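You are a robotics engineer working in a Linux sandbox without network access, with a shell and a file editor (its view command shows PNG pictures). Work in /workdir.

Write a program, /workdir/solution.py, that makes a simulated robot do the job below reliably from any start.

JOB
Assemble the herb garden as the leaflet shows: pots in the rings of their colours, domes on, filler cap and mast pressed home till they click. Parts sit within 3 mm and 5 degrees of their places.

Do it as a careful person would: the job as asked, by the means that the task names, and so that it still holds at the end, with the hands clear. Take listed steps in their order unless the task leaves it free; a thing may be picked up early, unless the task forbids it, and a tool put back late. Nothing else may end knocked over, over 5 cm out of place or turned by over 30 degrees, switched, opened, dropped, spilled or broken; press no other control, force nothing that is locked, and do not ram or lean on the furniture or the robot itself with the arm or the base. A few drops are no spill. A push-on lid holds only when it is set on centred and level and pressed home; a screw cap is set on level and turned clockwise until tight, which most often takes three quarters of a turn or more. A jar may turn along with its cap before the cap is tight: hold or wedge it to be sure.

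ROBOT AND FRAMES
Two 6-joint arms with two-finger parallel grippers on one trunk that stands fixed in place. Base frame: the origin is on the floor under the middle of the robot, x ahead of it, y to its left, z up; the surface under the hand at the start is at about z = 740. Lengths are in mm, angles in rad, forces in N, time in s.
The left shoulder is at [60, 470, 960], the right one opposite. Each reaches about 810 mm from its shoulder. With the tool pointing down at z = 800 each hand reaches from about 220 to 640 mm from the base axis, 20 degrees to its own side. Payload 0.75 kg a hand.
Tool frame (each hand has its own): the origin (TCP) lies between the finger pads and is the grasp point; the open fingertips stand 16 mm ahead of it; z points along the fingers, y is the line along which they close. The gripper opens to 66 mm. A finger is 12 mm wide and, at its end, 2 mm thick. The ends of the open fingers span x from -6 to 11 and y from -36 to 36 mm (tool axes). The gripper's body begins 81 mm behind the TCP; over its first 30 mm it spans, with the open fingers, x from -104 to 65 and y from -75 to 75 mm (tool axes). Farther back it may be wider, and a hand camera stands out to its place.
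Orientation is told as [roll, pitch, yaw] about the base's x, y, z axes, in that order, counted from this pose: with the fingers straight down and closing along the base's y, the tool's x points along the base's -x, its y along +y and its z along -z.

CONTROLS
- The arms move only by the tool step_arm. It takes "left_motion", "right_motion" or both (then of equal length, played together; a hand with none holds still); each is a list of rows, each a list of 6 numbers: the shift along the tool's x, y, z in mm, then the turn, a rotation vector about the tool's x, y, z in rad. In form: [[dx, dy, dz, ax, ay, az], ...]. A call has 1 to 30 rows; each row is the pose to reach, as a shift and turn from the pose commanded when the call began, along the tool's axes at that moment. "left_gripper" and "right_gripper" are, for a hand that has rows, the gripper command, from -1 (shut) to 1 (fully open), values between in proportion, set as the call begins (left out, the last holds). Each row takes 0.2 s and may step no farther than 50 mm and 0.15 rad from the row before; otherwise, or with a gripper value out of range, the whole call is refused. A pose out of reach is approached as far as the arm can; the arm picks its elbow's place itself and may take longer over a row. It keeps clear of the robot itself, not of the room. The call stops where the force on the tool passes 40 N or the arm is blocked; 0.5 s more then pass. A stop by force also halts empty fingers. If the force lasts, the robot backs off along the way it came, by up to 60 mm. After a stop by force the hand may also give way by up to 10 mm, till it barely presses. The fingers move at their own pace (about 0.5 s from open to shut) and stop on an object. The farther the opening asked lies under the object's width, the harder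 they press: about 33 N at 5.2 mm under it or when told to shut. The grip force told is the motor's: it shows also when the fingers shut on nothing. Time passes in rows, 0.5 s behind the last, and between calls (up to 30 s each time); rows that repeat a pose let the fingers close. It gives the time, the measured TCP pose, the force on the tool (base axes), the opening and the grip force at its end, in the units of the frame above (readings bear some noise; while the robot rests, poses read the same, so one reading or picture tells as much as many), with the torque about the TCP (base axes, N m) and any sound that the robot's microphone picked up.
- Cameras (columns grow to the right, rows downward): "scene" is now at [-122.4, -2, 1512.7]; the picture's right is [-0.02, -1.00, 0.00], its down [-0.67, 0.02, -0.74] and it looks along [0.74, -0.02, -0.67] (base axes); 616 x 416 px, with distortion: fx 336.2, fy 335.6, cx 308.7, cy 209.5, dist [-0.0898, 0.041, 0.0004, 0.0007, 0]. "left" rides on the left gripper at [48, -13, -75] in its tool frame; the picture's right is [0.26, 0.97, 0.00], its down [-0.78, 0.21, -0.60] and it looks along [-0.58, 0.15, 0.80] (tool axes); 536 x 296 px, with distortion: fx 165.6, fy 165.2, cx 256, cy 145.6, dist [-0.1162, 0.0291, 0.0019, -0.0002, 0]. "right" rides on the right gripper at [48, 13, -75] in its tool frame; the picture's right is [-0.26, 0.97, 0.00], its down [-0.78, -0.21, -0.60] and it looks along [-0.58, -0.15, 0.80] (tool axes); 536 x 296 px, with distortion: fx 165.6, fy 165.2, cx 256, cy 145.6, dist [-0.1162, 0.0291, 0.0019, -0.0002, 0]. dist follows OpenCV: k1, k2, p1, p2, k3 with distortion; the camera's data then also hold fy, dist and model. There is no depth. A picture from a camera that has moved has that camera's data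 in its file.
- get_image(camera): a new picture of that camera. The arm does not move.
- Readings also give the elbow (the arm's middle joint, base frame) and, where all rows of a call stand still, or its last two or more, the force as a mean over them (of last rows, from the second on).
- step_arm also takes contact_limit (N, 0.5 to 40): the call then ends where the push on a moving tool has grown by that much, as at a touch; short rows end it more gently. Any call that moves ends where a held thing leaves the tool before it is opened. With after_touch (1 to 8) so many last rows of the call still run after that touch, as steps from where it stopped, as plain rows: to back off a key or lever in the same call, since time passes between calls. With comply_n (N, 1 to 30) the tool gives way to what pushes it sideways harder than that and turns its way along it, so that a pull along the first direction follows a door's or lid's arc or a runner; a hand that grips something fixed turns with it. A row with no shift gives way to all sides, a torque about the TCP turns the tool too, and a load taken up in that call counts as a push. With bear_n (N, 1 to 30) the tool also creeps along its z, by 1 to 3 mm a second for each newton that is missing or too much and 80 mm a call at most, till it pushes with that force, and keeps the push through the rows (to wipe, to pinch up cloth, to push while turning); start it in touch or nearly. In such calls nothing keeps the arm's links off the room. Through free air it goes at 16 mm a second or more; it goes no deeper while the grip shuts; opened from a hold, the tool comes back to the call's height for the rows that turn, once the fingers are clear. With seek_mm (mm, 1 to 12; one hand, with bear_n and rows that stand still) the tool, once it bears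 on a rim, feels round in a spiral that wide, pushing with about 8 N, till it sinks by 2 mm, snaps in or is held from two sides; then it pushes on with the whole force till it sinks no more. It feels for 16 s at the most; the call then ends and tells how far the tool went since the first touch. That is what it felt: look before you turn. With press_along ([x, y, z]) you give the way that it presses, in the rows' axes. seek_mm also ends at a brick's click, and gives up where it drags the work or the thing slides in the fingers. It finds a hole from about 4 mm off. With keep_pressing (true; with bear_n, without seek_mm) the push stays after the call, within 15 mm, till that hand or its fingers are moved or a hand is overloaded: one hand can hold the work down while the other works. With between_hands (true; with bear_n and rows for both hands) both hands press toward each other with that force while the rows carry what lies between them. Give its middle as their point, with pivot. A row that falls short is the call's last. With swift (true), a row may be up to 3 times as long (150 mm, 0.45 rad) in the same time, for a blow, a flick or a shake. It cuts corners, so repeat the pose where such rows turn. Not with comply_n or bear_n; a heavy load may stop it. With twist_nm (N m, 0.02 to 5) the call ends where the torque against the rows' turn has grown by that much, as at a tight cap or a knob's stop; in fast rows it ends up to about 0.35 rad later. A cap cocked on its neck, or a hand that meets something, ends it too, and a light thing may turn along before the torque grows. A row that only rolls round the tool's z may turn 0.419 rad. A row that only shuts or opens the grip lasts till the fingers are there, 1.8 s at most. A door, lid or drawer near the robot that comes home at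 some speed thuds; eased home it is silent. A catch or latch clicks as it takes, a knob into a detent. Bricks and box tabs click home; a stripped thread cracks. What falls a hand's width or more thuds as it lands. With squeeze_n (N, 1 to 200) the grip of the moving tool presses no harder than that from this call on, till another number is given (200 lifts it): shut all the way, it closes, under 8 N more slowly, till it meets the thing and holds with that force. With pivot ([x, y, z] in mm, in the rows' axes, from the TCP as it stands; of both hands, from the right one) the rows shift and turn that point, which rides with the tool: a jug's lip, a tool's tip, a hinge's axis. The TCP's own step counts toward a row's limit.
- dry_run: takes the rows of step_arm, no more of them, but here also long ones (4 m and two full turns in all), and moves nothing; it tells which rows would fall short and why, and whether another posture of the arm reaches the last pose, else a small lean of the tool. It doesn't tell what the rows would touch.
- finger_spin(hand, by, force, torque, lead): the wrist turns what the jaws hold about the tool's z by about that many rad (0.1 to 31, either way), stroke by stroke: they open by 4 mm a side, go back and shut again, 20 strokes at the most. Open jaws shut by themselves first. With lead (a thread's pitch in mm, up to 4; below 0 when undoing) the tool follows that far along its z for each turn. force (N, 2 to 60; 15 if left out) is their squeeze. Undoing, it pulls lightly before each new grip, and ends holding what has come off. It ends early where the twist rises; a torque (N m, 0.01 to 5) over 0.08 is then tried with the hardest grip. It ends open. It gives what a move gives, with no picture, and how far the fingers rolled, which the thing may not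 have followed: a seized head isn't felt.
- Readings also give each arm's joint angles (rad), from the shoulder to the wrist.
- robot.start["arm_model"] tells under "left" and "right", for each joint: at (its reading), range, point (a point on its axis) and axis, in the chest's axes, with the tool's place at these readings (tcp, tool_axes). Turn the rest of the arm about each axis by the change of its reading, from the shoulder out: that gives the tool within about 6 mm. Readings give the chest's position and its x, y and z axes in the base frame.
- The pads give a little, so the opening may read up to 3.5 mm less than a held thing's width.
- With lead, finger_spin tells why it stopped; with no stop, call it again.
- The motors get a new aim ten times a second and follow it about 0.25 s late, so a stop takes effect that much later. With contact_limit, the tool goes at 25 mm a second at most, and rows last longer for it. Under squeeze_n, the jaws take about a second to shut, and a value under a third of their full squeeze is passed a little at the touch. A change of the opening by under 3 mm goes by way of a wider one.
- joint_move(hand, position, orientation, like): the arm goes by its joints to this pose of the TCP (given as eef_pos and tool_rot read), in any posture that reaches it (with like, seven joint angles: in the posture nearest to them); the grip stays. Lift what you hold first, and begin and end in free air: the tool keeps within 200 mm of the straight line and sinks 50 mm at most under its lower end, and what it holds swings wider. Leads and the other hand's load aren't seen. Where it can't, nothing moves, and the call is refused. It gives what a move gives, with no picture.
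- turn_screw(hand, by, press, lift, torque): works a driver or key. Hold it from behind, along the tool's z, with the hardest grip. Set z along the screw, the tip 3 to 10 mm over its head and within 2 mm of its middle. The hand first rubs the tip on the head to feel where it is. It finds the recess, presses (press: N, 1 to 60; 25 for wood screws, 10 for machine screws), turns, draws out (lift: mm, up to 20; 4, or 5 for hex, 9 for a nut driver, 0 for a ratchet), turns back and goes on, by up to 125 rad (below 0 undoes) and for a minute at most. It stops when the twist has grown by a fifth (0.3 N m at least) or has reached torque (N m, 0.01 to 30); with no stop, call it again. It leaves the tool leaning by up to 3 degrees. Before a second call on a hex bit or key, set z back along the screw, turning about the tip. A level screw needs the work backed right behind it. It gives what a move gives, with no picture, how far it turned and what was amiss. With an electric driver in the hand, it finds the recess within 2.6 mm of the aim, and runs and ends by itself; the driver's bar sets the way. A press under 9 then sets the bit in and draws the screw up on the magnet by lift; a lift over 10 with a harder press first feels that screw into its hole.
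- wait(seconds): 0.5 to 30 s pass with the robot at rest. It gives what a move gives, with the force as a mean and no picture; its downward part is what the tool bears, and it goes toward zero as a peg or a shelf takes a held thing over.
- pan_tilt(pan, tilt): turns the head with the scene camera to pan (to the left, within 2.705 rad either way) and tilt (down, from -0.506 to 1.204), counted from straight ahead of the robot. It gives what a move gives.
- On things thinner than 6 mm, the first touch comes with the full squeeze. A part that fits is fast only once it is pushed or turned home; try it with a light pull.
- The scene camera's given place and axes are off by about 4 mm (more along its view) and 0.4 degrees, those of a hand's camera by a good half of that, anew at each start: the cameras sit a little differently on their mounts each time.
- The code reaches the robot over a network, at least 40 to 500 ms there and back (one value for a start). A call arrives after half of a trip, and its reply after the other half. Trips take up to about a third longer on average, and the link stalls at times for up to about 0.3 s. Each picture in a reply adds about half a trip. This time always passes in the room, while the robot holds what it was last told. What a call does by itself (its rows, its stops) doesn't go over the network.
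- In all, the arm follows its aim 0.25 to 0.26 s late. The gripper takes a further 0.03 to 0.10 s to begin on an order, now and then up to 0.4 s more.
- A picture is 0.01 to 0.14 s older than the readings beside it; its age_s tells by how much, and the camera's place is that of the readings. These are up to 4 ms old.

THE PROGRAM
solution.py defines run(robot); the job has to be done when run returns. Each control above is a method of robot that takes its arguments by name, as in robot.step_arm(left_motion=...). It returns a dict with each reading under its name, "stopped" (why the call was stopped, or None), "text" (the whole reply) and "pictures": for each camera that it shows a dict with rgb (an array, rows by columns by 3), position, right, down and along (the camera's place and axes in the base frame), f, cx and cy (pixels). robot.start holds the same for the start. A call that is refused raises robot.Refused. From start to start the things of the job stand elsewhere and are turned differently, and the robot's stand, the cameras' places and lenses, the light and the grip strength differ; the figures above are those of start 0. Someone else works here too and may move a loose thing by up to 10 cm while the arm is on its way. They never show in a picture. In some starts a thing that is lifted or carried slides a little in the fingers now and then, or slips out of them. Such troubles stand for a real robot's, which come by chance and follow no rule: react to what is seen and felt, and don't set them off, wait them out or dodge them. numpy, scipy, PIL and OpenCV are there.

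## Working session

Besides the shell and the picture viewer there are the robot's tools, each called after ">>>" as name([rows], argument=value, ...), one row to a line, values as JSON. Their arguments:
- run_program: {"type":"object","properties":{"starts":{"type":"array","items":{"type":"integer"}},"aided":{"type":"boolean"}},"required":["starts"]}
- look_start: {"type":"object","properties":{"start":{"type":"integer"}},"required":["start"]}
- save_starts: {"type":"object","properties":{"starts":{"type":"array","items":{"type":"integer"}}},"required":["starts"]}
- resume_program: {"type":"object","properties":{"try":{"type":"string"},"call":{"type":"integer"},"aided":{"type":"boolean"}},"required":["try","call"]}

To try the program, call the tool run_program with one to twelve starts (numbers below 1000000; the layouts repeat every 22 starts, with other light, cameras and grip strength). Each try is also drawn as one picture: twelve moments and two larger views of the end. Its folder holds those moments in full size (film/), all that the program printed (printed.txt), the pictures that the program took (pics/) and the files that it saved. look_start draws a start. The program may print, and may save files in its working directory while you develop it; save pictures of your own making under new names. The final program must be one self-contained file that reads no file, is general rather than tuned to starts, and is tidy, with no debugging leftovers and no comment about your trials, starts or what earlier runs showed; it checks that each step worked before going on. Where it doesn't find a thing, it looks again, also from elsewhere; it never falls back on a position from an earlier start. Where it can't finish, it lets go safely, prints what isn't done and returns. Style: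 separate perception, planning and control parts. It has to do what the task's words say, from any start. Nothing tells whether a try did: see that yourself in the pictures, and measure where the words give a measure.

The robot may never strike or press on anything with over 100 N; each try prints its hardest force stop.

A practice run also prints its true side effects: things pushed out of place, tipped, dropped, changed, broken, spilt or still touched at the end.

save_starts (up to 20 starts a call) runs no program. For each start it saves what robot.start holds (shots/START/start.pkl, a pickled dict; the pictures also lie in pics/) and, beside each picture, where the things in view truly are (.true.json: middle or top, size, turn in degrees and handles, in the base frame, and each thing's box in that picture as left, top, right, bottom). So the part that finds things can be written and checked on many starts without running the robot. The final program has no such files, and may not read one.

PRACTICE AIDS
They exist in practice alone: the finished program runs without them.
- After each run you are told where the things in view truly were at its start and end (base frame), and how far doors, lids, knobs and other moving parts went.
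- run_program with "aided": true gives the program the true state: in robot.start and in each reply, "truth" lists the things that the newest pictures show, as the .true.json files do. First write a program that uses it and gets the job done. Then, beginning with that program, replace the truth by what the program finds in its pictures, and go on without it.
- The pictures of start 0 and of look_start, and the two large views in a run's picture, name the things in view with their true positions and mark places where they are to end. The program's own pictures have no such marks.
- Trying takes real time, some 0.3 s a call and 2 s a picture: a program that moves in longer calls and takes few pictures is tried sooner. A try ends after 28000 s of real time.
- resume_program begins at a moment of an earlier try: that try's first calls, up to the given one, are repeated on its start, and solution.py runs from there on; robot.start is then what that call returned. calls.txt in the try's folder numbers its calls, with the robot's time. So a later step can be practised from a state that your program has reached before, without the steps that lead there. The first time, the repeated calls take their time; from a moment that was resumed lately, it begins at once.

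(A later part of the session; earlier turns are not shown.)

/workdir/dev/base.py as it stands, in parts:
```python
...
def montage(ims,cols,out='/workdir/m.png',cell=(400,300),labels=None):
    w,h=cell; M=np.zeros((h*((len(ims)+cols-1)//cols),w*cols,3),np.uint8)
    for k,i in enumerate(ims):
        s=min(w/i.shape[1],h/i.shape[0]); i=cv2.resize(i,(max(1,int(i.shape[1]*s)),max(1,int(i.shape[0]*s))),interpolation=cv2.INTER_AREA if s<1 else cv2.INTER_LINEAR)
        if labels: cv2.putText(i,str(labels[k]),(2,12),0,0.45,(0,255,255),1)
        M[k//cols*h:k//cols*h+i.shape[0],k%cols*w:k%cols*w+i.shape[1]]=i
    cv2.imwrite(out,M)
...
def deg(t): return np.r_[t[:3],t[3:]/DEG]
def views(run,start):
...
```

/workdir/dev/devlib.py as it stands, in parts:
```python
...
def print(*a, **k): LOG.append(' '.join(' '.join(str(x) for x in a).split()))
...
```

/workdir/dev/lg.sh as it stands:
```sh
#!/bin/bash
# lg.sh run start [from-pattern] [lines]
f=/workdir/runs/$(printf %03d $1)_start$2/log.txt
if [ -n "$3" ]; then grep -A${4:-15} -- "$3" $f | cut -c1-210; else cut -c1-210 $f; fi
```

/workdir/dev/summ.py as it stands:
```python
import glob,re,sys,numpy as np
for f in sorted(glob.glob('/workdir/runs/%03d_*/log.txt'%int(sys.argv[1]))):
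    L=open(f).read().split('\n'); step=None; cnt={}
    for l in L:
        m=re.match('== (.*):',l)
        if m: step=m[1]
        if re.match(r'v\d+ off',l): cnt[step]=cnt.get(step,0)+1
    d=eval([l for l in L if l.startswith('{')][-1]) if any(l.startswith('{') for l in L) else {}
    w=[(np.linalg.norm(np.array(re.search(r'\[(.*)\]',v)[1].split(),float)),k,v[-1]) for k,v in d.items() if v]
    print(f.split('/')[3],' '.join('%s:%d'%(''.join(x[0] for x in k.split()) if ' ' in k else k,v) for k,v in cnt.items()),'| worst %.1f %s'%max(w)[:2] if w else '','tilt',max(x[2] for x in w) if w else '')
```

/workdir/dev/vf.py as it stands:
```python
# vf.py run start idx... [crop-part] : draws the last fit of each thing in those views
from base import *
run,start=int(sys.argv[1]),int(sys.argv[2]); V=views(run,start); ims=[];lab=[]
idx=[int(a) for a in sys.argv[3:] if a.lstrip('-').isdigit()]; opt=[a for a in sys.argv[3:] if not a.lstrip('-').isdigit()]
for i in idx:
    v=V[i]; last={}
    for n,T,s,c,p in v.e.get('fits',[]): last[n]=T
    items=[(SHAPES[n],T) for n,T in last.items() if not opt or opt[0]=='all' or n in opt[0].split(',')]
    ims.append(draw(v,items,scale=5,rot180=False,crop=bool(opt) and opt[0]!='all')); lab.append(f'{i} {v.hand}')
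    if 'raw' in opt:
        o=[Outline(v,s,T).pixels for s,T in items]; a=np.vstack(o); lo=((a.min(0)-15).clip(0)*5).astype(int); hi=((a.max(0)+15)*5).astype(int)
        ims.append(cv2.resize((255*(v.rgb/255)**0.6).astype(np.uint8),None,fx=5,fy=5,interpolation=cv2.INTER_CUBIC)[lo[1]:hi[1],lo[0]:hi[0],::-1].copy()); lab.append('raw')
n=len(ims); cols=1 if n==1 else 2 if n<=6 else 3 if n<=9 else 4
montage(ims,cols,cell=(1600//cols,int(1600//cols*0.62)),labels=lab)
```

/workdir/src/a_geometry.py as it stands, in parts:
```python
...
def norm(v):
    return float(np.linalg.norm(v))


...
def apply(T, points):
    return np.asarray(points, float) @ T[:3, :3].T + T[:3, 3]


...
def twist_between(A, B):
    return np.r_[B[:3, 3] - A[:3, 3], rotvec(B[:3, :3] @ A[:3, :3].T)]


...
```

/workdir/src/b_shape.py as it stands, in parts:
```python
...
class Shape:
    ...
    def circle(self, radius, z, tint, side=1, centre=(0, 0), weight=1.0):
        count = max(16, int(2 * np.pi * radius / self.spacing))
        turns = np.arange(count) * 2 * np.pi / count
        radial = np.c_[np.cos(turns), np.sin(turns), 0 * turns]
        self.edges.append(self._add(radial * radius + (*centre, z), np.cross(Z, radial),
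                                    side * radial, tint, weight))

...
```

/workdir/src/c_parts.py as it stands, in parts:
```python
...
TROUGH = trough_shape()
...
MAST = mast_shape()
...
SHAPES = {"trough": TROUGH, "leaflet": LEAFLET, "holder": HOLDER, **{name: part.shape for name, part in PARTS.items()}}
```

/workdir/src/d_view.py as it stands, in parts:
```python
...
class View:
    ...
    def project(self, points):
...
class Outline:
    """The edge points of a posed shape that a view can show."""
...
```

```bash
cd /workdir; cp -r src src_ctx8_start; dev/lg.sh 31 333 "== green dome" 14 | head -60; echo; dev/lg.sh 31 334 "== mast:" 70
```

```text
== green dome: call 208, t=430
v92 close_in green dome [ 1.09 0.44 0.31 0.03 -0.29 0.1 ] lean 25 green dome 0.82/82 | green dome 0.81/76 | green dome 0.80/77
v93 holds green dome opening 45.2 tilt 0.4 slip [ 0.11 -0.04 -0.76] 0.4 green dome 0.79/74 | green dome 0.80/75
v94 off [-1.34 3.81 27.89] rot [ 2.3 -0.45 -0.43] F [1.5, 2.1, 1.5] trough 0.93/124 | deck 1.00/76 | green dome 0.78/88 | green dome 0.78/86 TRUE [-1. 5.12 27.8 ] tilt 3
v95 off [-0.09 -0.3 13.63] rot [0.35 0.05 0.05] F [-2.7, -7.0, -1.1] trough 0.90/119 | deck 1.00/78 | green dome 0.74/82 | green dome 0.75/82 TRUE [-1.07 1.12 13.8 ] tilt 1
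green dome, attempt 1: the right arm cannot reach there
SETBACK
v96 holds green dome opening 44.9 tilt 0.5 slip [-0.04 -0.01 0.01] 0.2 green dome 0.76/83 | green dome 0.76/83
== green dome1: call 228, t=470
v97 search ['trough', 'holder'] missing []
v98 off [-2.8 3.67 35.59] rot [ 0.63 -0.01 -0.42] F [-1.1, -3.6, -0.6] trough 0.91/121 | deck 1.00/76 | green dome 0.79/87 | green dome 0.79/87 TRUE [-3. 5.16 34.8 ] tilt 1
v99 off [-1.03 0.29 18.15] rot [ 0.35 0.1 -0.08] F [0.0, -0.2, 1.8] trough 0.90/122 | deck 1.00/77 | green dome 0.72/79 | green dome 0.72/80 TRUE [-2.06 2.14 17.8 ] tilt 0
v100 off [-1.56 0.4 14.44] rot [0.42 0.13 0.03] F [1.4, 1.7, 1.9] trough 0.92/119 | deck 1.00/78 | green dome 0.75/82 | green dome 0.75/83 TRUE [-2.06 2.14 14.8 ] tilt 0
v101 off [-0.69 0.37 12.51] rot [0.18 0.08 0.13] F [-1.2, -4.4, 0.3] trough 0.91/118 | deck 1.00/79 | green dome 0.73/80 | green dome 0.74/81 TRUE [-1.06 2.12 12.8 ] tilt 0
green dome, attempt 2: the right arm cannot reach there
SETBACK
v102 holds green dome opening 44.9 tilt 0.5 slip [-0. 0. 0.] 0.1 green dome 0.76/83 | green dome 0.77/85
== green dome2: call 242, t=505
v103 search ['trough', 'holder'] missing []
v104 off [-2.18 1.38 28.81] rot [-0.1 0.6 -0.39] F [-3.4, -6.4, -0.1] trough 0.94/126 | deck 1.00/78 | green dome 0.76/84 | green dome 0.76/84 TRUE [-3.04 3.16 28.8 ] tilt 0
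v105 off [-0.37 0.48 15.67] rot [-0.45 0.22 -0.04] F [5.2, 9.3, -0.6] trough 0.94/127 | deck 1.00/78 | green dome 0.74/82 | green dome 0.74/83 TRUE [-1.06 2.12 15.8 ] tilt 0
green dome, attempt 3: the right arm cannot reach there
SETBACK
v106 holds green dome opening 44.9 tilt 0.9 slip [ 0.01 -0.01 0.03] 0.1 green dome 0.74/83 | green dome 0.74/83
v107 holds green dome opening 44.9 tilt 1.1 slip [-0.01 -0.01 0. ] 0.2 green dome 0.75/84 | green dome 0.74/83
put down [('green dome', '(539 -143 740) tilt 0')] lean 23
== green dome3: call 258, t=555
v108 search ['trough', 'holder', 'green dome'] missing []
v109 search ['green dome'] missing []
inspected green dome [ 540. -141.77 765.5 ] (540 -142 740) tilt 0 TRUE [([462.0, -457.0, 761.0], 0), ([677.0, -347.0, 761.0], 0), ([543.0, -141.0, 761.0], 0)]
v112 close_in green dome [ 0.22 -0.07 -1.17 0.5 0.19 -0.19] lean 25 green dome 0.83/81 | green dome 0.87/81 | green dome 0.85/91
v113 holds green dome opening 45.1 tilt 0.4 slip [ 0.16 -0.08 -0.26] 0.2 green dome 0.67/63 | green dome 0.69/65
v114 off [-3.25 4.41 26.38] rot [ 2.46 -0.69 -0.44] F [1.1, 2.3, 1.2] trough 0.90/118 | deck 0.99/76 | green dome 0.76/87 | green dome 0.79/86 TRUE [-3. 5.16 25.8 ] tilt 3
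v115 off [ 0.77 0.17 17.97] rot [-0.07 0.23 0.08] F [-3.5, -7.7, 0.2] trough 0.89/124 | deck 1.00/79 | green dome 0.76/87 | green dome 0.78/86 TRUE [-0.07 1.11 17.8 ] tilt 0
v116 off [ 0.31 0.05 11.19] rot [-0.21 -0.02 -0.07] F [1.5, 1.0, 0.8] trough 0.91/124 | deck 1.00/79 | green dome 0.81/88 TRUE [-0.07 1.11 10.8 ] tilt 0
green dome, attempt 4: the right arm cannot reach there
SETBACK
v117 holds green dome opening 45.0 tilt 0.8 slip [-0.02 -0.01 0.02] 0.0 green dome 0.77/86 | green dome 0.78/88
== green dome4: call 282, t=622
v118 search ['trough', 'holder'] missing []
v119 off [-1.89 2.68 30.12] rot [ 0.9 0.45 -0.52] F [0.9, 0.4, 1.5] trough 0.92/124 | deck 1.00/78 | green dome 0.78/87 | green dome 0.79/87 TRUE [-2.02 4.14 29.8 ] tilt 1
v120 off [-1.57 -0.03 16.53] rot [ 0.1 -0.32 -0.08] F [0.4, 1.8, 0.7] trough 0.92/127 | deck 1.00/79 | green dome 0.77/84 | green dome 0.76/83 TRUE [-2.07 1.14 15.8 ] tilt 1
v121 off [0.73 0.28 6.96] rot [-0.37 0.16 0.12] F [-3.6, -6.1, -1.2] trough 0.89/116 | deck 1.00/78 | green dome 0.79/64 | green dome 0.86/68 TRUE [-0.06 2.11 6.8 ] tilt 1
green dome, attempt 5: the right arm cannot reach there
SETBACK
v122 holds green dome opening 45.0 tilt 0.6 slip [ 0.01 0.02 -0.05] 0.3 green dome 0.84/67
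== green dome5: call 294, t=653
v123 search ['trough', 'holder'] missing []
v124 off [-2.02 4.41 29.5 ] rot [ 0.04 0.54 -0.24] F [-2.5, -5.6, -1.0] trough 0.92/123 | deck 1.00/77 | green dome 0.77/86 | green dome 0.77/86 TRUE [-2.99 6.16 28.8 ] tilt 0
v125 off [-1.69 1.75 18.51] rot [0.13 0.24 0.04] F [5.0, 9.3, -1.6] trough 0.89/121 | deck 1.00/78 | green dome 0.75/84 | green dome 0.73/83 TRUE [-3.04 3.16 18.8 ] tilt 0
v126 off [-1.26 -1.15 12.71] rot [-0.03 0.27 0.2 ] F [4.9, 8.3, -0.1] trough 0.89/120 | deck 1.00/81 | green dome 0.78/84 | green dome 0.75/82 TRUE [-2.09 0.14 12.8 ] tilt 0
v127 off [-0.19 0.11 11.84] rot [-0.2 -0.08 -0.21] F [5.8, 9.0, -0.4] trough 0.91/125 | deck 1.00/79 | green dome 0.78/85 | green dome 0.77/84 TRUE [-1.07 1.12 11.8 ] tilt 0
green dome, attempt 6: the right arm cannot reach there
SETBACK
v128 holds green dome opening 45.0 tilt 0.8 slip [0.01 0.01 0.03] 0.1 green dome 0.74/82 | green dome 0.74/82
v129 holds green dome opening 45.0 tilt 0.9 slip [ 0.03 -0.02 -0.07] 0.2 green dome 0.70/80 | green dome 0.71/80
put down [('green dome', '(539 -143 740) tilt 0')] lean 23
Not done: green dome, yellow dome, purple dome, mast, lamp
{'float': 'TRUE [-0.79 -0.3 0. ] tilt 0', 'deck': 'TRUE [-0.3 1.5 0. ] tilt 0', 'cap': 'TRUE [-0.78 0.69 0.2 ] tilt 0', 'green pot': 'TRUE [-0.07 1.11 -0.5 ] tilt 0', 'yellow pot': 'TRUE [-1.07 0.97 -0.5 ] tilt
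real 1343 s

== mast: call 324, t=597
v149 close_in mast [ 0.15 1.54 -0.35 -0.05 -0.09 -0.1 ] lean 40 holder 0.96/78 | mast 0.95/105 | mast 0.94/112 | mast 0.92/119
v150 holds mast opening 15.1 tilt 2.0 slip [ 1.07 -0.19 -0.36] 0.6 mast 0.90/92
v151 holds mast opening 15.1 tilt 0.5 slip [ 0.26 0.03 -0.21] 0.1 mast 0.83/80
v152 off [-2.04 1.56 71.63] rot [ 0.72 -0.1 -0.01] F [0.0, -0.4, 0.3] trough 0.95/199 | mast 0.87/178 TRUE [-2.63 0.09 70. ] tilt 1
v153 off [ 0.27 2.23 69.47] rot [-0.24 -0.51 0.09] F [0.1, 0.6, 1.0] trough 0.96/149 | mast 0.70/99 | mast 0.72/100 TRUE [-2.33 -0.86 69. ] tilt 1
v154 holds mast opening 15.1 tilt 0.3 slip [-0.19 -0.06 0.17] 0.1 mast 0.86/88
v155 off [-0.73 0.34 61. ] rot [0.46 0.07 0.01] F [0.0, 0.8, 1.7] trough 0.95/147 | mast 0.74/105 | mast 0.75/103 TRUE [-1.06 -1.5 61. ] tilt 1
v156 off [-0.28 0.47 55.46] rot [-0.06 -0.19 -0.2 ] F [0.6, -0.5, 1.7] trough 0.89/141 | mast 0.78/109 | mast 0.76/100 TRUE [-2.02 -1.81 55. ] tilt 1
v157 off [ 0.01 -0.65 52.3 ] rot [-0.11 -0.09 -0.5 ] F [-0.4, -0.4, 0.5] trough 0.91/192 | mast 0.71/172 | mast 0.72/177 TRUE [-1.71 -2.76 54. ] tilt 1
v158 holds mast opening 15.1 tilt 1.0 slip [-0.68 -0.1 0.32] 0.8 mast 0.94/99
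v159 off [ 1.79 1.86 49.23] rot [-1.18 -0.24 -0.28] F [-0.5, -0.2, 7.8] trough 0.95/183 | mast 0.72/168 | mast 0.74/169 TRUE [-2.33 -0.86 50. ] tilt 1
INSERT mast False
v160 off [-1.3 -0.39 52.53] rot [ 0.09 0.54 -0.16] F [2.7, 1.1, 0.6] trough 0.91/185 | mast 0.72/172 | mast 0.71/172 TRUE [-4.23 -1.48 53. ] tilt 2
v161 off [-3.22 -2.14 50.94] rot [0.79 1.02 0.09] F [1.0, 1.0, 0.2] trough 0.94/139 | mast 0.72/98 | mast 0.71/96 TRUE [-4.23 -1.48 52. ] tilt 2
v162 off [ 1.85 0.69 48.4 ] rot [-0.46 0.04 -0.17] F [2.5, 2.0, 1.3] trough 0.84/144 | mast 0.81/105 TRUE [-1.06 -1.5 49. ] tilt 0
v163 off [-0.46 -1.57 50.55] rot [-0.25 0.25 0.06] F [2.6, 1.7, 0.0] trough 0.88/144 | mast 0.77/100 | mast 0.80/103 TRUE [-3.61 -3.38 51. ] tilt 0
v164 off [-1.21 -2.13 49.96] rot [-0.03 0.24 0.42] F [3.2, 2.8, 1.5] trough 0.89/144 | mast 0.79/106 | mast 0.77/102 TRUE [-3.61 -3.38 52. ] tilt 1
v165 off [-1.34 -2.29 51.01] rot [0.06 0.32 0.2 ] F [3.8, 3.3, 0.5] trough 0.84/139 | mast 0.74/100 | mast 0.72/98 TRUE [-3.61 -3.38 53. ] tilt 1
v166 off [ 1.29 -1.16 49.04] rot [-0.41 0.06 0.11] F [3.5, 3.3, -0.2] trough 0.85/141 | mast 0.85/111 TRUE [-2.66 -3.07 51. ] tilt 0
v167 off [-0.82 -0.98 52.56] rot [-0.11 -0.06 0.27] F [4.6, 3.4, 0.6] trough 0.87/143 | mast 0.77/107 | mast 0.78/107 TRUE [-2.66 -3.07 55. ] tilt 0
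v168 off [-0.16 -0.46 51.46] rot [-0.08 -0.24 -0.27] F [2.6, 3.4, -0.5] trough 0.89/190 | mast 0.76/178 | mast 0.78/183 TRUE [-2.66 -3.07 55. ] tilt 0
v169 holds mast opening 15.1 tilt 0.6 slip [ 0.6 0.17 -0.38] 0.3 mast 0.91/94
v170 off [-1.16 2.04 47.83] rot [ 0.43 -0.65 -0.19] F [3.3, 3.6, 0.5] trough 0.95/183 | mast 0.71/171 | mast 0.72/172 TRUE [-2.33 -0.86 50. ] tilt 1
INSERT mast False
v171 off [ 2.31 -0.75 60.37] rot [-0.05 0.04 0.22] F [2.7, 3.7, -1.0] trough 0.95/193 | mast 0.79/173 | mast 0.80/176 TRUE [-1.4 -3.71 62. ] tilt 0
v172 off [-3.57 0.98 62.12] rot [ 0.89 -0.46 0.14] F [2.5, 3.2, 0.6] trough 0.96/193 | mast 0.81/175 TRUE [-4.87 -2.74 63. ] tilt 1
v173 off [-1.43 -0.09 60.29] rot [ 0.6 -0.3 0.15] F [2.9, 1.9, 1.2] trough 0.95/189 | mast 0.81/180 TRUE [-3.61 -3.38 61. ] tilt 1
v174 off [ 0.33 -1.93 59.87] rot [ 0.24 -0.12 0.23] F [-0.5, 0.3, -0.3] trough 0.95/188 | mast 0.82/180 TRUE [-2.99 -5.28 61. ] tilt 0
v175 off [-1.61 -1.02 60.49] rot [ 0.66 -0.04 0.07] F [0.7, 0.2, 2.7] trough 0.95/186 | mast 0.79/175 | mast 0.80/175 TRUE [-3.61 -3.38 61. ] tilt 1
v176 off [-0.24 0.29 56.11] rot [ 0.16 -0.29 0.05] F [0.5, 0.2, 0.4] trough 0.95/185 | mast 0.79/178 | mast 0.79/177 TRUE [-3.61 -3.38 57. ] tilt 1
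v177 off [ 0.33 -0.49 54.15] rot [-0.35 -0.3 -0.09] F [-0.6, -0.7, 0.3] trough 0.95/138 | mast 0.68/102 | mast 0.69/97 TRUE [-3.61 -3.38 55. ] tilt 0
v178 holds mast opening 15.1 tilt 0.8 slip [-0.82 -0.23 0.44] 1.4 mast 0.91/91
v179 off [-3.26 0.67 49.37] rot [-0.22 0.19 -0.75] F [0.2, 0.6, 9.5] trough 0.90/140 | mast 0.70/112 | mast 0.74/117 TRUE [-4.87 -2.74 50. ] tilt 1
INSERT mast False
v180 off [ 3.45 -1.47 49.44] rot [-1.02 1.04 -0.37] F [2.5, 3.0, 2.7] trough 0.94/131 | mast 0.79/126 | mast 0.81/129 TRUE [-0.45 -3.4 50. ] tilt 2
v181 off [ 3.42 -0.95 50.04] rot [-0.35 0.57 -0.29] F [3.6, 3.0, 0.6] trough 0.96/134 | mast 0.69/123 | mast 0.68/120 TRUE [ 0.81 -4.05 50. ] tilt 1
v182 off [ 4.54 -1.52 50.03] rot [-0.31 0.43 0.06] F [2.9, 2.9, -0.5] trough 0.96/135 | mast 0.70/103 | mast 0.67/121 TRUE [ 1.12 -5. 51. ] tilt 0
v183 off [ 4.1 0.62 50.82] rot [-0.2 0.1 -0.12] F [3.8, 2.7, -0.7] trough 0.88/140 | mast 0.75/105 | mast 0.77/105 TRUE [ 0.81 -4.05 51. ] tilt 0
v184 off [ 3.81 -1.04 51.34] rot [-0.34 0.06 0.19] F [3.9, 2.7, -0.7] trough 0.87/139 | mast 0.75/103 | mast 0.82/109 TRUE [ 0.17 -5.31 52. ] tilt 1
v185 off [ 1.07 -0.95 52.77] rot [ 0.13 -0.02 0.69] F [2.9, 3.0, -1.3] trough 0.87/139 | mast 0.68/98 | mast 0.71/105 TRUE [-1.73 -5.92 55. ] tilt 1
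v186 off [ 1.3 -2.16 52.57] rot [ 0.2 -0.21 0.79] F [2.8, 1.9, -0.4] trough 0.85/169 | mast 0.85/175 TRUE [-0.78 -5.61 55. ] tilt 1
v187 off [ 3.4 1.39 56.57] rot [-0.06 -0.14 0.21] F [0.6, 1.0, -1.0] trough 0.94/170 | mast 0.88/169 TRUE [ 0.2 -2.14 58. ] tilt 1
v188 off [ 0.44 2.75 57.69] rot [ 0.42 -0.43 -0.17] F [1.5, 2.3, 0.2] trough 0.95/167 | mast 0.93/175 TRUE [-2.33 -0.86 59. ] tilt 1
v189 off [ 0.61 1.08 57.1 ] rot [ 0.45 -0.25 -0.05] F [2.8, 2.1, 0.5] trough 0.94/167 | mast 0.86/165 TRUE [-2.02 -1.81 58. ] tilt 1
v190 off [ 2.17 -1.39 55.93] rot [ 0.1 -0.08 0.14] F [2.1, 1.9, 0.4] trough 0.95/167 | mast 0.90/172 TRUE [-1.09 -4.66 56. ] tilt 0
v191 off [ 3.12 -1.93 55. ] rot [-0.56 -0.2 0.1 ] F [2.0, 0.7, 0.4] trough 0.96/138 | mast 0.77/103 | mast 0.76/103 TRUE [-0.14 -4.35 56. ] tilt 0
v192 holds mast opening 15.1 tilt 1.0 slip [ 0.04 0.1 -0.2 ] 0.7 mast 0.82/89
v193 off [ 2.2 0.76 49.55] rot [ 0.09 -0.27 -0.09] F [1.3, 0.9, 1.5] trough 0.87/142 | mast 0.77/101 | mast 0.78/102 TRUE [ 0.2 -2.14 50. ] tilt 1
INSERT mast False
v194 off [ 0.16 0.25 59.52] rot [ 0.04 0.09 -0.19] F [2.9, 1.0, -0.6] trough 0.93/143 | mast 0.71/98 | mast 0.77/111 TRUE [-2.97 -2.12 61. ] tilt 1
v195 off [-2.09 0.42 57.08] rot [ 0.56 -0.06 0.16] F [1.8, 1.4, 0.6] trough 0.94/145 | mast 0.75/103 | mast 0.71/107 TRUE [-2.97 -2.12 59. ] tilt 1
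v196 off [ 2.11 -1.39 54.53] rot [-0.05 0.24 0.15] F [-1.2, -1.7, -0.6] trough 0.89/140 | mast 0.77/111 | mast 0.73/109 TRUE [-0.45 -3.4 57. ] tilt 0
v197 off [ 1.19 -0.84 54.29] rot [0.06 0.14 0.18] F [-2.4, -2.7, 0.1] trough 0.89/140 | mast 0.70/103 | mast 0.70/102 TRUE [-1.71 -2.76 58. ] tilt 1
v198 off [-2.94 1.51 57.46] rot [ 0.43 -0.14 -0.1 ] F [-0.9, -1.7, 0.9] trough 0.94/146 | mast 0.65/104 | mast 0.69/106 TRUE [-4.23 -1.48 60. ] tilt 1
v199 off [-0.82 0.94 53.71] rot [ 0.22 -0.07 0.11] F [-1.3, 0.5, -0.2] trough 0.92/143 | mast 0.72/106 | mast 0.74/108 TRUE [-2.97 -2.12 57. ] tilt 1
v200 off [ 0.67 2.02 50.17] rot [-0.08 -0.32 -0.81] F [-0.7, -1.2, -1.2] trough 0.89/193 | mast 0.74/178 | mast 0.74/179 TRUE [-2.02 -1.81 56. ] tilt 0
v201 holds mast opening 15.1 tilt 0.7 slip [ 0.24 0.07 -0.14] 0.1 mast 0.82/89
v202 off [-0.68 2.32 45.56] rot [-0.12 -0.48 -0.16] F [0.6, 0.5, 3.0] trough 0.95/185 | mast 0.70/162 | mast 0.71/170 TRUE [-4.23 -1.48 50. ] tilt 1
v203 holds mast opening 15.2 tilt 1.6 slip [-2.87 -0.82 2.18] 3.8 mast 0.83/84
v204 off [ 0.02 4.16 45.24] rot [-3.75 -0.12 -1.07] F [0.7, 2.5, 22.8] trough 0.91/179 | mast 0.74/171 | mast 0.74/174 TRUE [-10.86 -0.48 50. ] tilt 3
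v205 holds mast opening 15.1 tilt 2.3 slip [-1.26 0.3 -1.97] 7.3 mast 0.89/82
v206 off [ 0.22 3.96 45.13] rot [-3.22 -0.45 -0.78] F [1.9, 3.5, 22.8] trough 0.94/183 | mast 0.81/175 TRUE [-11.5 -1.74 50. ] tilt 3
v207 holds mast opening 15.1 tilt 2.5 slip [ 0.3 0.24 -1.07] 8.0 mast 0.89/74
v208 off [-0.09 4.04 45.06] rot [-3.11 -0.95 -0.28] F [0.0, 0.4, 20.9] trough 0.93/181 | mast 0.84/183 TRUE [-12.14 -3. 50. ] tilt 3
INSERT mast True
v209 holds mast opening 15.1 tilt 4.8 slip [-12.71 -0.05 -2.75] 19.0 mast 0.42/37 | mast 0.71/55 | mast 0.78/66
v210 off [-1.05 3.91 49.18] rot [-5.21 -1.87 0.48] F [0.0, 0.6, 18.9] trough 0.87/180 | mast 0.90/189 TRUE [-16.9 -4.54 50. ] tilt 5
v211 holds mast opening 15.1 tilt 9.0 slip [-12.31 -0.13 -0.56] 8.2 mast 0.51/47 | mast 0.73/69 | mast 0.79/76
v212 off [-1.6 3.56 50.15] rot [-8.56 -2.24 0.14] F [-2.0, -0.2, 18.9] trough 0.93/182 | mast 0.85/181 TRUE [-22.92 -5.45 49. ] tilt 9
v213 holds mast opening 15.2 tilt 14.3 slip [-14.29 -0.04 1.2 ] 7.8 mast 0.37/32 | mast 0.53/54 | mast 0.55/59
```

```bash
cd /workdir; dev/lg.sh 31 329 "== green pot:" 40; cd dev; python summ.py 31
```

```text
== green pot: call 148, t=360
v65 close_in green pot [-1.26 0.49 0.24 -0.09 -0.12 0.23] lean 30 green pot 0.81/162 | green pot 0.81/152 | green pot 0.84/153
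[157 step_arm] ['stopped in row 6 (right hand): the held thing left the tool; the commanded pose is now the measured one']
green pot, attempt 1: stopped in row 6 (right hand): the held thing left the tool; the commanded pose is now the measured one
SETBACK
== green pot1: call 162, t=392
v66 search ['trough', 'holder', 'green pot'] missing []
green pot, attempt 2: no clear way for the right arm
SETBACK
== green pot2: call 165, t=414
v67 search ['trough', 'green pot', 'holder'] missing []
green pot, attempt 3: no clear way for the right arm
SETBACK
== green pot3: call 168, t=436
v68 search ['trough', 'green pot', 'holder'] missing []
green pot, attempt 4: no clear way for the right arm
SETBACK
== green pot4: call 171, t=458
v69 search ['trough', 'green pot', 'holder'] missing []
green pot, attempt 5: no clear way for the right arm
SETBACK
== green pot5: call 174, t=483
v70 search ['trough', 'green pot', 'holder'] missing []
green pot, attempt 6: no clear way for the right arm
SETBACK
Not done: green pot, yellow pot, purple pot, green dome, yellow dome, purple dome, mast, lamp
{'float': '', 'deck': 'TRUE [ 0.65 -1.51 0. ] tilt 0', 'cap': 'TRUE [ 0.18 -1.33 0.2 ] tilt 0'}
real 954 s
031_start319 float:10 deck:9 cap:4 gp:6 yp:10 pp:5 gd:8 yd:12 pd:10 mast:10 lamp:7 | worst 3.0 green pot tilt 2
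031_start325 float:19 deck:6 cap:7 gp:4 yp:4 pp:10 gd:7 gd:3 gd:6 gd:7 yd:8 pd:10 mast:11 lamp:10 | worst 2.2 yellow pot tilt 2
031_start326 float:4 deck:5 cap:6 gp:10 yp:5 pp:6 gd:15 yd:14 pd:10 mast:9 lamp:9 | worst 3.0 green pot tilt 2
031_start327 float:4 deck1:6 cap:4 gp:4 yp:10 pp:4 gd:7 yd:10 pd:7 mast:7 lamp:14 | worst 1.8 purple pot tilt 2
031_start328 float:10 deck:7 cap:4 gp:4 yp:6 pp:8 gd:4 yd:6 pd:9 mast:8 lamp:7 | worst 2.7 purple dome tilt 2
031_start329 float:8 deck1:5 cap:5 | worst 1.6 deck tilt 0
031_start330 float:7 deck:8 cap:4 gp:5 yp:4 pp:5 gd:5 yd:9 pd:4 mast:12 lamp:17 | worst 1.7 purple dome tilt 2
031_start331 float:7 deck:6 cap:8 gp:4 yp:7 pp:5 gd:11 yd:10 pd:10 mast:12 lamp:11 | worst 3.0 yellow dome tilt 2
031_start332 float:3 deck:5 cap:5 gp:5 yp:4 pp:5 gd:4 yd:4 pd:5 mast:7 lamp:4 lamp1:6 | worst 1.5 purple pot tilt 2
031_start333 float:4 deck:5 cap:7 gp:5 yp:4 pp:4 gd:2 gd:4 gd:2 gd:3 gd:3 gd:4 | worst 1.5 deck tilt 0
031_start334 float:8 deck:12 cap:5 gp:7 yp:4 pp:5 gd:4 yd:4 pd:10 mast:54 mast4:2 | worst 2.3 green pot tilt 0
031_start335 float:5 deck:5 cap:4 gp:10 yp:5 pp:5 gd:8 yd:6 pd:9 mast:9 lamp:7 | worst 1.9 yellow pot tilt 2
```

```bash
cd /workdir; grep "^{" runs/031_start334/log.txt; cd dev; python vf.py 31 334 157 176 177 200 all
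```

```text
{'float': 'TRUE [-0.61 -0.8 0. ] tilt 0', 'deck': 'TRUE [-0.77 0.49 0. ] tilt 0', 'cap': 'TRUE [-1.08 0.59 0.2 ] tilt 0', 'green pot': 'TRUE [-2.04 0.85 -0.5 ] tilt 0', 'yellow pot': 'TRUE [-0.99 0.43 -0.5 ] tilt 0', 'purple pot': 'TRUE [-1.19 0.68 -0.5 ] tilt 0', 'green dome': 'TRUE [-0.79 0.18 -0.2 ] tilt 0', 'yellow dome': 'TRUE [-0.99 0.43 -0.2 ] tilt 0', 'purple dome': 'TRUE [-0.9 -0.28 -0.2 ] tilt 0'}
```

View /workdir/m.png

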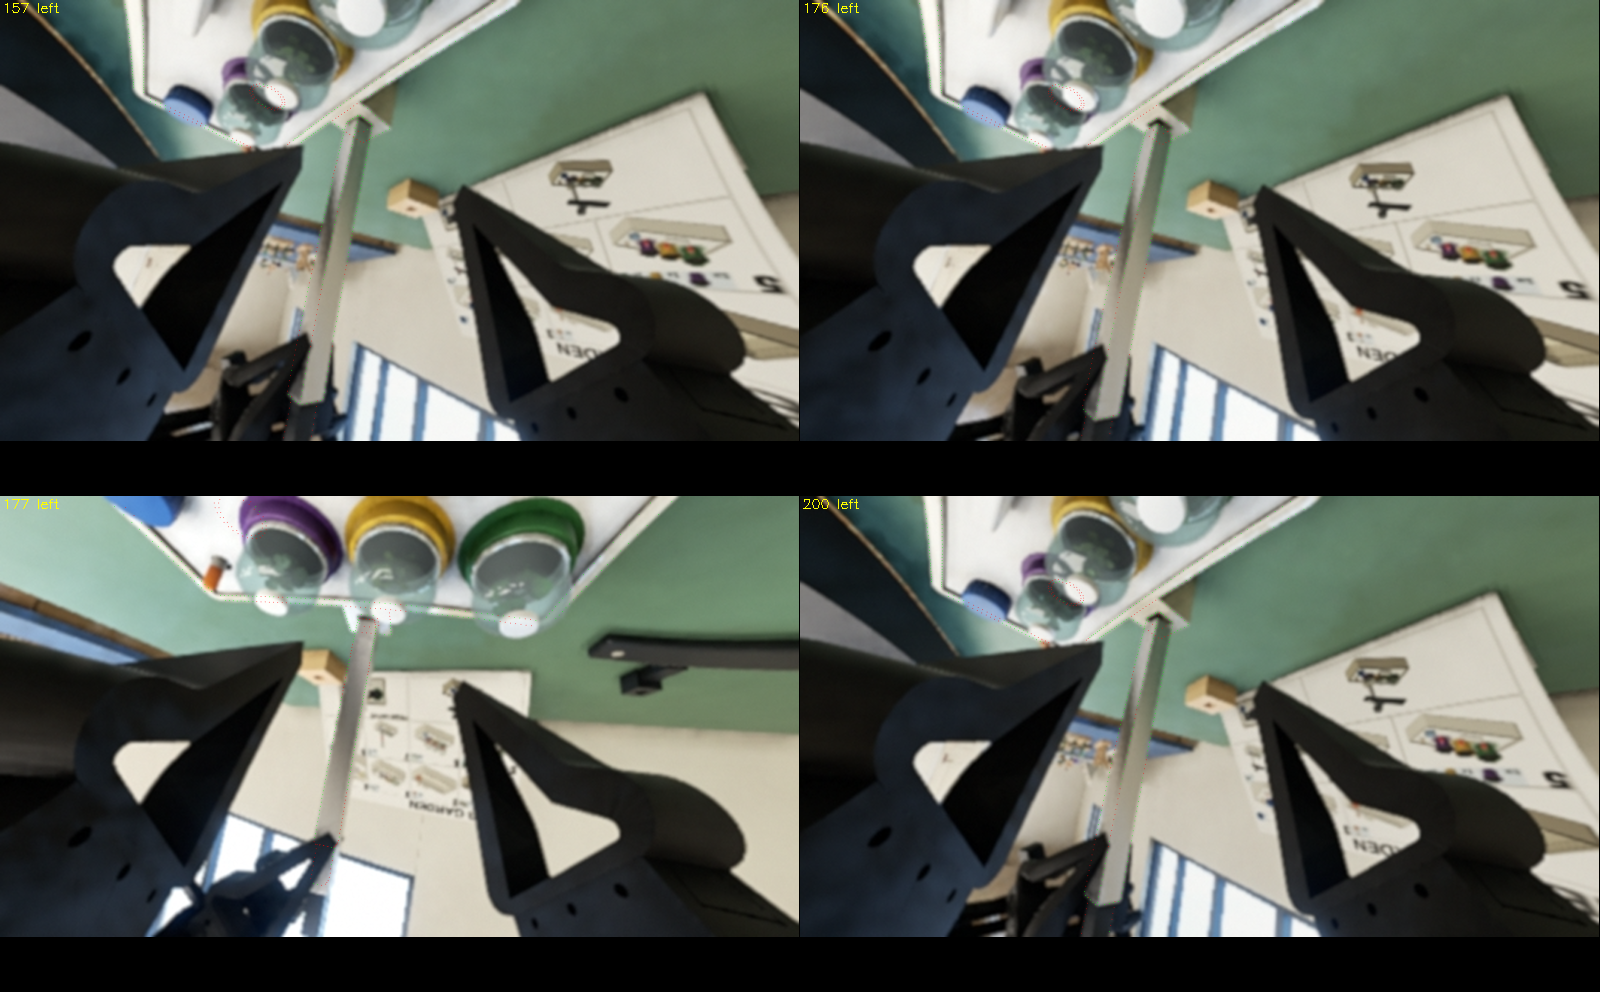

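```bash
cd /workdir/dev; cat > z1.py <<'E'
from base import *
run,start=int(sys.argv[1]),int(sys.argv[2]); V=views(run,start); ims=[];lab=[]
for i in map(int,sys.argv[3:]):
    v=V[i]; last={}
    for n,T,s,c,p in v.e.get('fits',[]): last[n]=T
    P=apply(last['trough'],(0,88,76)); c=v.project(P); k=22; S=18
    x,y=np.rint(c).astype(int)
    im=cv2.resize(v.rgb.astype(np.uint8)[y-k:y+k,x-k:x+k,::-1],None,fx=S,fy=S,interpolation=cv2.INTER_CUBIC).copy()
    v.screens=[]
    for n,col in (('trough',(0,0,255)),('mast',(0,255,0))):
        v.screens=[(MAST,last['mast'])] if n=='trough' else [(TROUGH,last['trough'])]
        o=Outline(v,SHAPES[n],last[n])
        for p in o.pixels: cv2.circle(im,tuple(np.rint((p-(x-k,y-k)+0.5)*S-0.5).astype(int)),3,col,-1)
    if v.W and 'trough' in v.W:
        print(i,'trough est-true',deg(twist_between(v.W['trough'],last['trough'])),'eye',v.eye, 'dist',norm(v.eye-P))
    ims.append(im[::-1,::-1].copy()); lab.append(i)
montage(ims,3,cell=(530,530),labels=lab)
E
python z1.py 31 334 157 159 176 177 179 200
```

```text
157 trough est-true [ 0.18 -0.55  0.75 -0.16  0.36  0.06] eye [396.15 121.42 951.73] dist 221.85990749289135
159 trough est-true [ 0.38 -0.57  0.88 -0.14  0.25  0.12] eye [396.9  121.32 952.53] dist 221.92596742050824
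176 trough est-true [ 0.55 -0.39  1.12 -0.06  0.33  0.12] eye [397.29 120.13 948.95] dist 218.69686504947222
177 trough est-true [ 1.88  1.47  0.99 -0.14  0.22  0.39] eye [288.05  52.47 936.28] dist 220.4854126552149
179 trough est-true [ 2.02  1.52  0.84 -0.15  0.09  0.37] eye [288.35  51.87 936.48] dist 220.05544775184688
200 trough est-true [ 0.1  -0.71  0.92 -0.13  0.39  0.07] eye [395.67 121.73 952.81] dist 222.91342257083443
```

View /workdir/m.png

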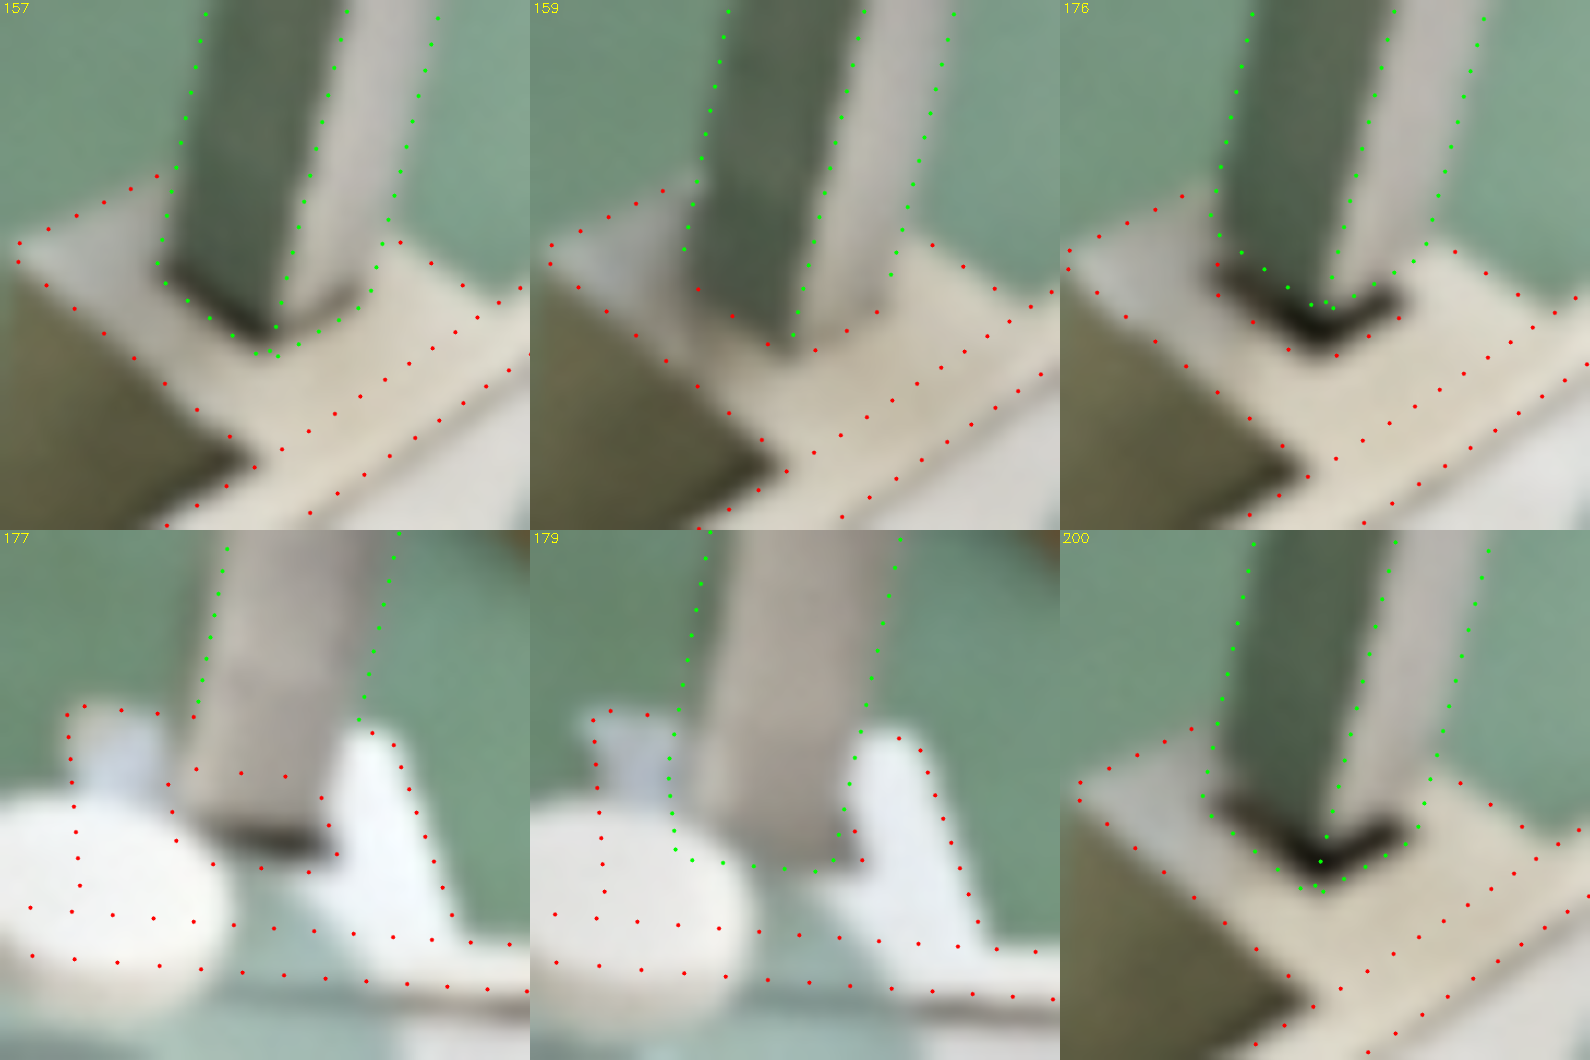

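```bash
cd /workdir; for r in 029 030 031; do cat runs/${r}_*/log.txt | grep INSERT | sort | uniq -c | tr '\n' ';'; echo; done; for f in runs/03[01]_*/log.txt; do echo -n "$(echo $f | cut -d/ -f2): "; awk '/== mast/{m=1} /== lamp/{m=0} m&&/ off /{o=$0; sub(/.* off /,"",o); sub(/ F .*TRUE/," T",o)} m&&/holds/{h=1;next} m&&h&&/ off /{printf "%s | ", o; h=0} END{print ""}' $f | cut -c1-420; done
```

```text
     12 INSERT cap True;      1 INSERT deck False;     12 INSERT deck True;      3 INSERT float False;     12 INSERT float True;      2 INSERT green dome False;     10 INSERT green dome True;     11 INSERT green pot True;      4 INSERT lamp False;      9 INSERT lamp True;      4 INSERT mast False;     10 INSERT mast True;     10 INSERT purple dome True;     11 INSERT purple pot True;      1 INSERT yellow dome False;     10 INSERT yellow dome True;     11 INSERT yellow pot True;
030_start303: 
030_start313: 
030_start318: 
030_start319: 
030_start320: 
030_start323: 
031_start319: [ 0.7 -2.06 64.33] rot [-0.4 0.21 0.3 ] T [ 7.24 1.38 62. ] tilt 1 | [ 0.46 1.55 57.78] rot [ 0.06 -0.09 -0.61] T [ 1.26 2.49 56. ] tilt 0 | [ 2.72 1.09 43.75] rot [-1.23 -0.46 -0.42] T [ 0.2 -0.49 41. ] tilt 1 | [3.43 1.32 8.21] rot [-0.8 0.14 -0.4 ] T [0.24 1.51 6. ] tilt 1 | 
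031_start325: [-2.05 1.89 72.18] rot [ 0.38 -0.28 -0.05] T [ 2.35 2.27 50. ] tilt 0 | [ 1.51 1.62 62.19] rot [-1.48 -0.3 1.06] T [-0.6 1.69 50. ] tilt 2 | [ 1.92 1.36 34.27] rot [-0.35 -0.73 -0.41] T [ 0.96 -1.06 33. ] tilt 1 | [0.8 0.72 2.44] rot [ 1.28 0.79 -0.05] T [1.75 0.11 1. ] tilt 1 | 
031_start326: [ 0.71 3.67 74.96] rot [ 0.27 -0.67 0.15] T [ 4. 2.5 73. ] tilt 1 | [ 1.11 0.51 59.31] rot [-0.16 -0.32 -0.04] T [ 1. -0.5 57. ] tilt 1 | [ 2.42 1.52 44.87] rot [-1.13 -0.67 -0.19] T [-1. -1.5 42. ] tilt 1 | [5.63 2.66 9.86] rot [-2.04 -0.5 -0.28] T [-1. 0.5 8. ] tilt 0 | 
031_start327: [ 0.19 0.84 69.3 ] rot [-0.35 0.31 -0.07] T [ 0.46 0.76 67. ] tilt 1 | [ 0.72 1.95 58.29] rot [-0.21 0.12 -0.22] T [-0.45 0.36 57. ] tilt 1 | [-1.41 -0.34 44.35] rot [ 0.4 -0.01 0.32] T [-0.55 -1.88 42. ] tilt 0 | [-1.22 -0.03 8.98] rot [ 0.18 -0.01 0.08] T [-0.96 -0.96 7. ] tilt 1 | 
031_start328: [ 1.74 0.72 78.1 ] rot [ 0.01 -0.03 0.27] T [ 4.24 1.94 76. ] tilt 0 | [ 2.14 0.33 58.03] rot [-0.6 0.02 0.08] T [ 1.51 0.34 56. ] tilt 0 | [-0.32 1.19 41.09] rot [ 0.25 0.04 -0.32] T [ 0.74 -0.85 39. ] tilt 1 | [0.53 2.66 9.56] rot [-0.75 -0.43 0.08] T [-0.44 -0.08 8. ] tilt 1 | 
031_start329: 
031_start330: [-0.86 1.63 71.53] rot [0.54 0.08 0.04] T [ 2.28 1.53 69. ] tilt 0 | [-0.22 0.36 60.23] rot [ 0.03 0.08 -0.22] T [ 0.74 -0.85 58. ] tilt 0 | [-0.2 0.81 42.16] rot [ 0.2 -0.14 0.06] T [ 0.74 -0.85 39. ] tilt 1 | [-0.1 1.25 8.43] rot [-0.14 -0.47 0.01] T [ 0.74 -0.85 6. ] tilt 1 | 
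031_start331: [-1.16 2.55 70.81] rot [ 0.23 -0.26 0.1 ] T [ 1. 1.5 69. ] tilt 0 | [ 1.02 2.32 61.02] rot [-0.15 -0.26 0.03] T [ 1. 1.5 62. ] tilt 0 | [-2.42 0.12 45.26] rot [ 0.65 -0.43 -0.11] T [ 0. -1.5 43. ] tilt 1 | [-0.7 0.38 13.23] rot [ 0.01 -0.57 -0.58] T [-1. -1.5 11. ] tilt 1 | 
031_start332: [ 0.75 -0.25 68.14] rot [-0.16 0.17 0.42] T [ 0.96 -1.06 67. ] tilt 0 | [ 1.5 0.2 60.34] rot [-0.21 0.03 -0.53] T [ 1.94 -0.87 59. ] tilt 0 | [-0.63 -0.27 39.54] rot [0.41 0.17 0.15] T [ 1.75 0.11 36. ] tilt 0 | [-0.69 -0.51 5.56] rot [ 0.22 -0.13 -0.03] T [ 0.96 -1.06 3. ] tilt 0 | 
031_start333: 
031_start334: [-2.04 1.56 71.63] rot [ 0.72 -0.1 -0.01] T [-2.63 0.09 70. ] tilt 1 | [-0.73 0.34 61. ] rot [0.46 0.07 0.01] T [-1.06 -1.5 61. ] tilt 1 | [ 1.79 1.86 49.23] rot [-1.18 -0.24 -0.28] T [-2.33 -0.86 50. ] tilt 1 | [-1.16 2.04 47.83] rot [ 0.43 -0.65 -0.19] T [-2.33 -0.86 50. ] tilt 1 | [-3.26 0.67 49.37] rot [-0.22 0.19 -0.75] T [-4.87 -2.74 50. ] tilt 1 | [ 2.2 0.76 49.55] rot [ 0.09 -0.27 -0.09] T [ 0.2 -2.14 50. ] t
031_start335: [-2.08 3.67 74.28] rot [ 0.53 -0.66 0.19] T [ 2. 3.5 75. ] tilt 1 | [ 2.35 -0.54 58.24] rot [-0.18 0.37 0.17] T [ 2. -0.5 58. ] tilt 0 | [ 0.28 0.81 43.13] rot [-0.49 -0.56 0.15] T [-1. -0.5 41. ] tilt 1 | [4.14 1.86 6.43] rot [-1.47 -0.35 0.1 ] T [-1. 0.5 5. ] tilt 0 | 
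```

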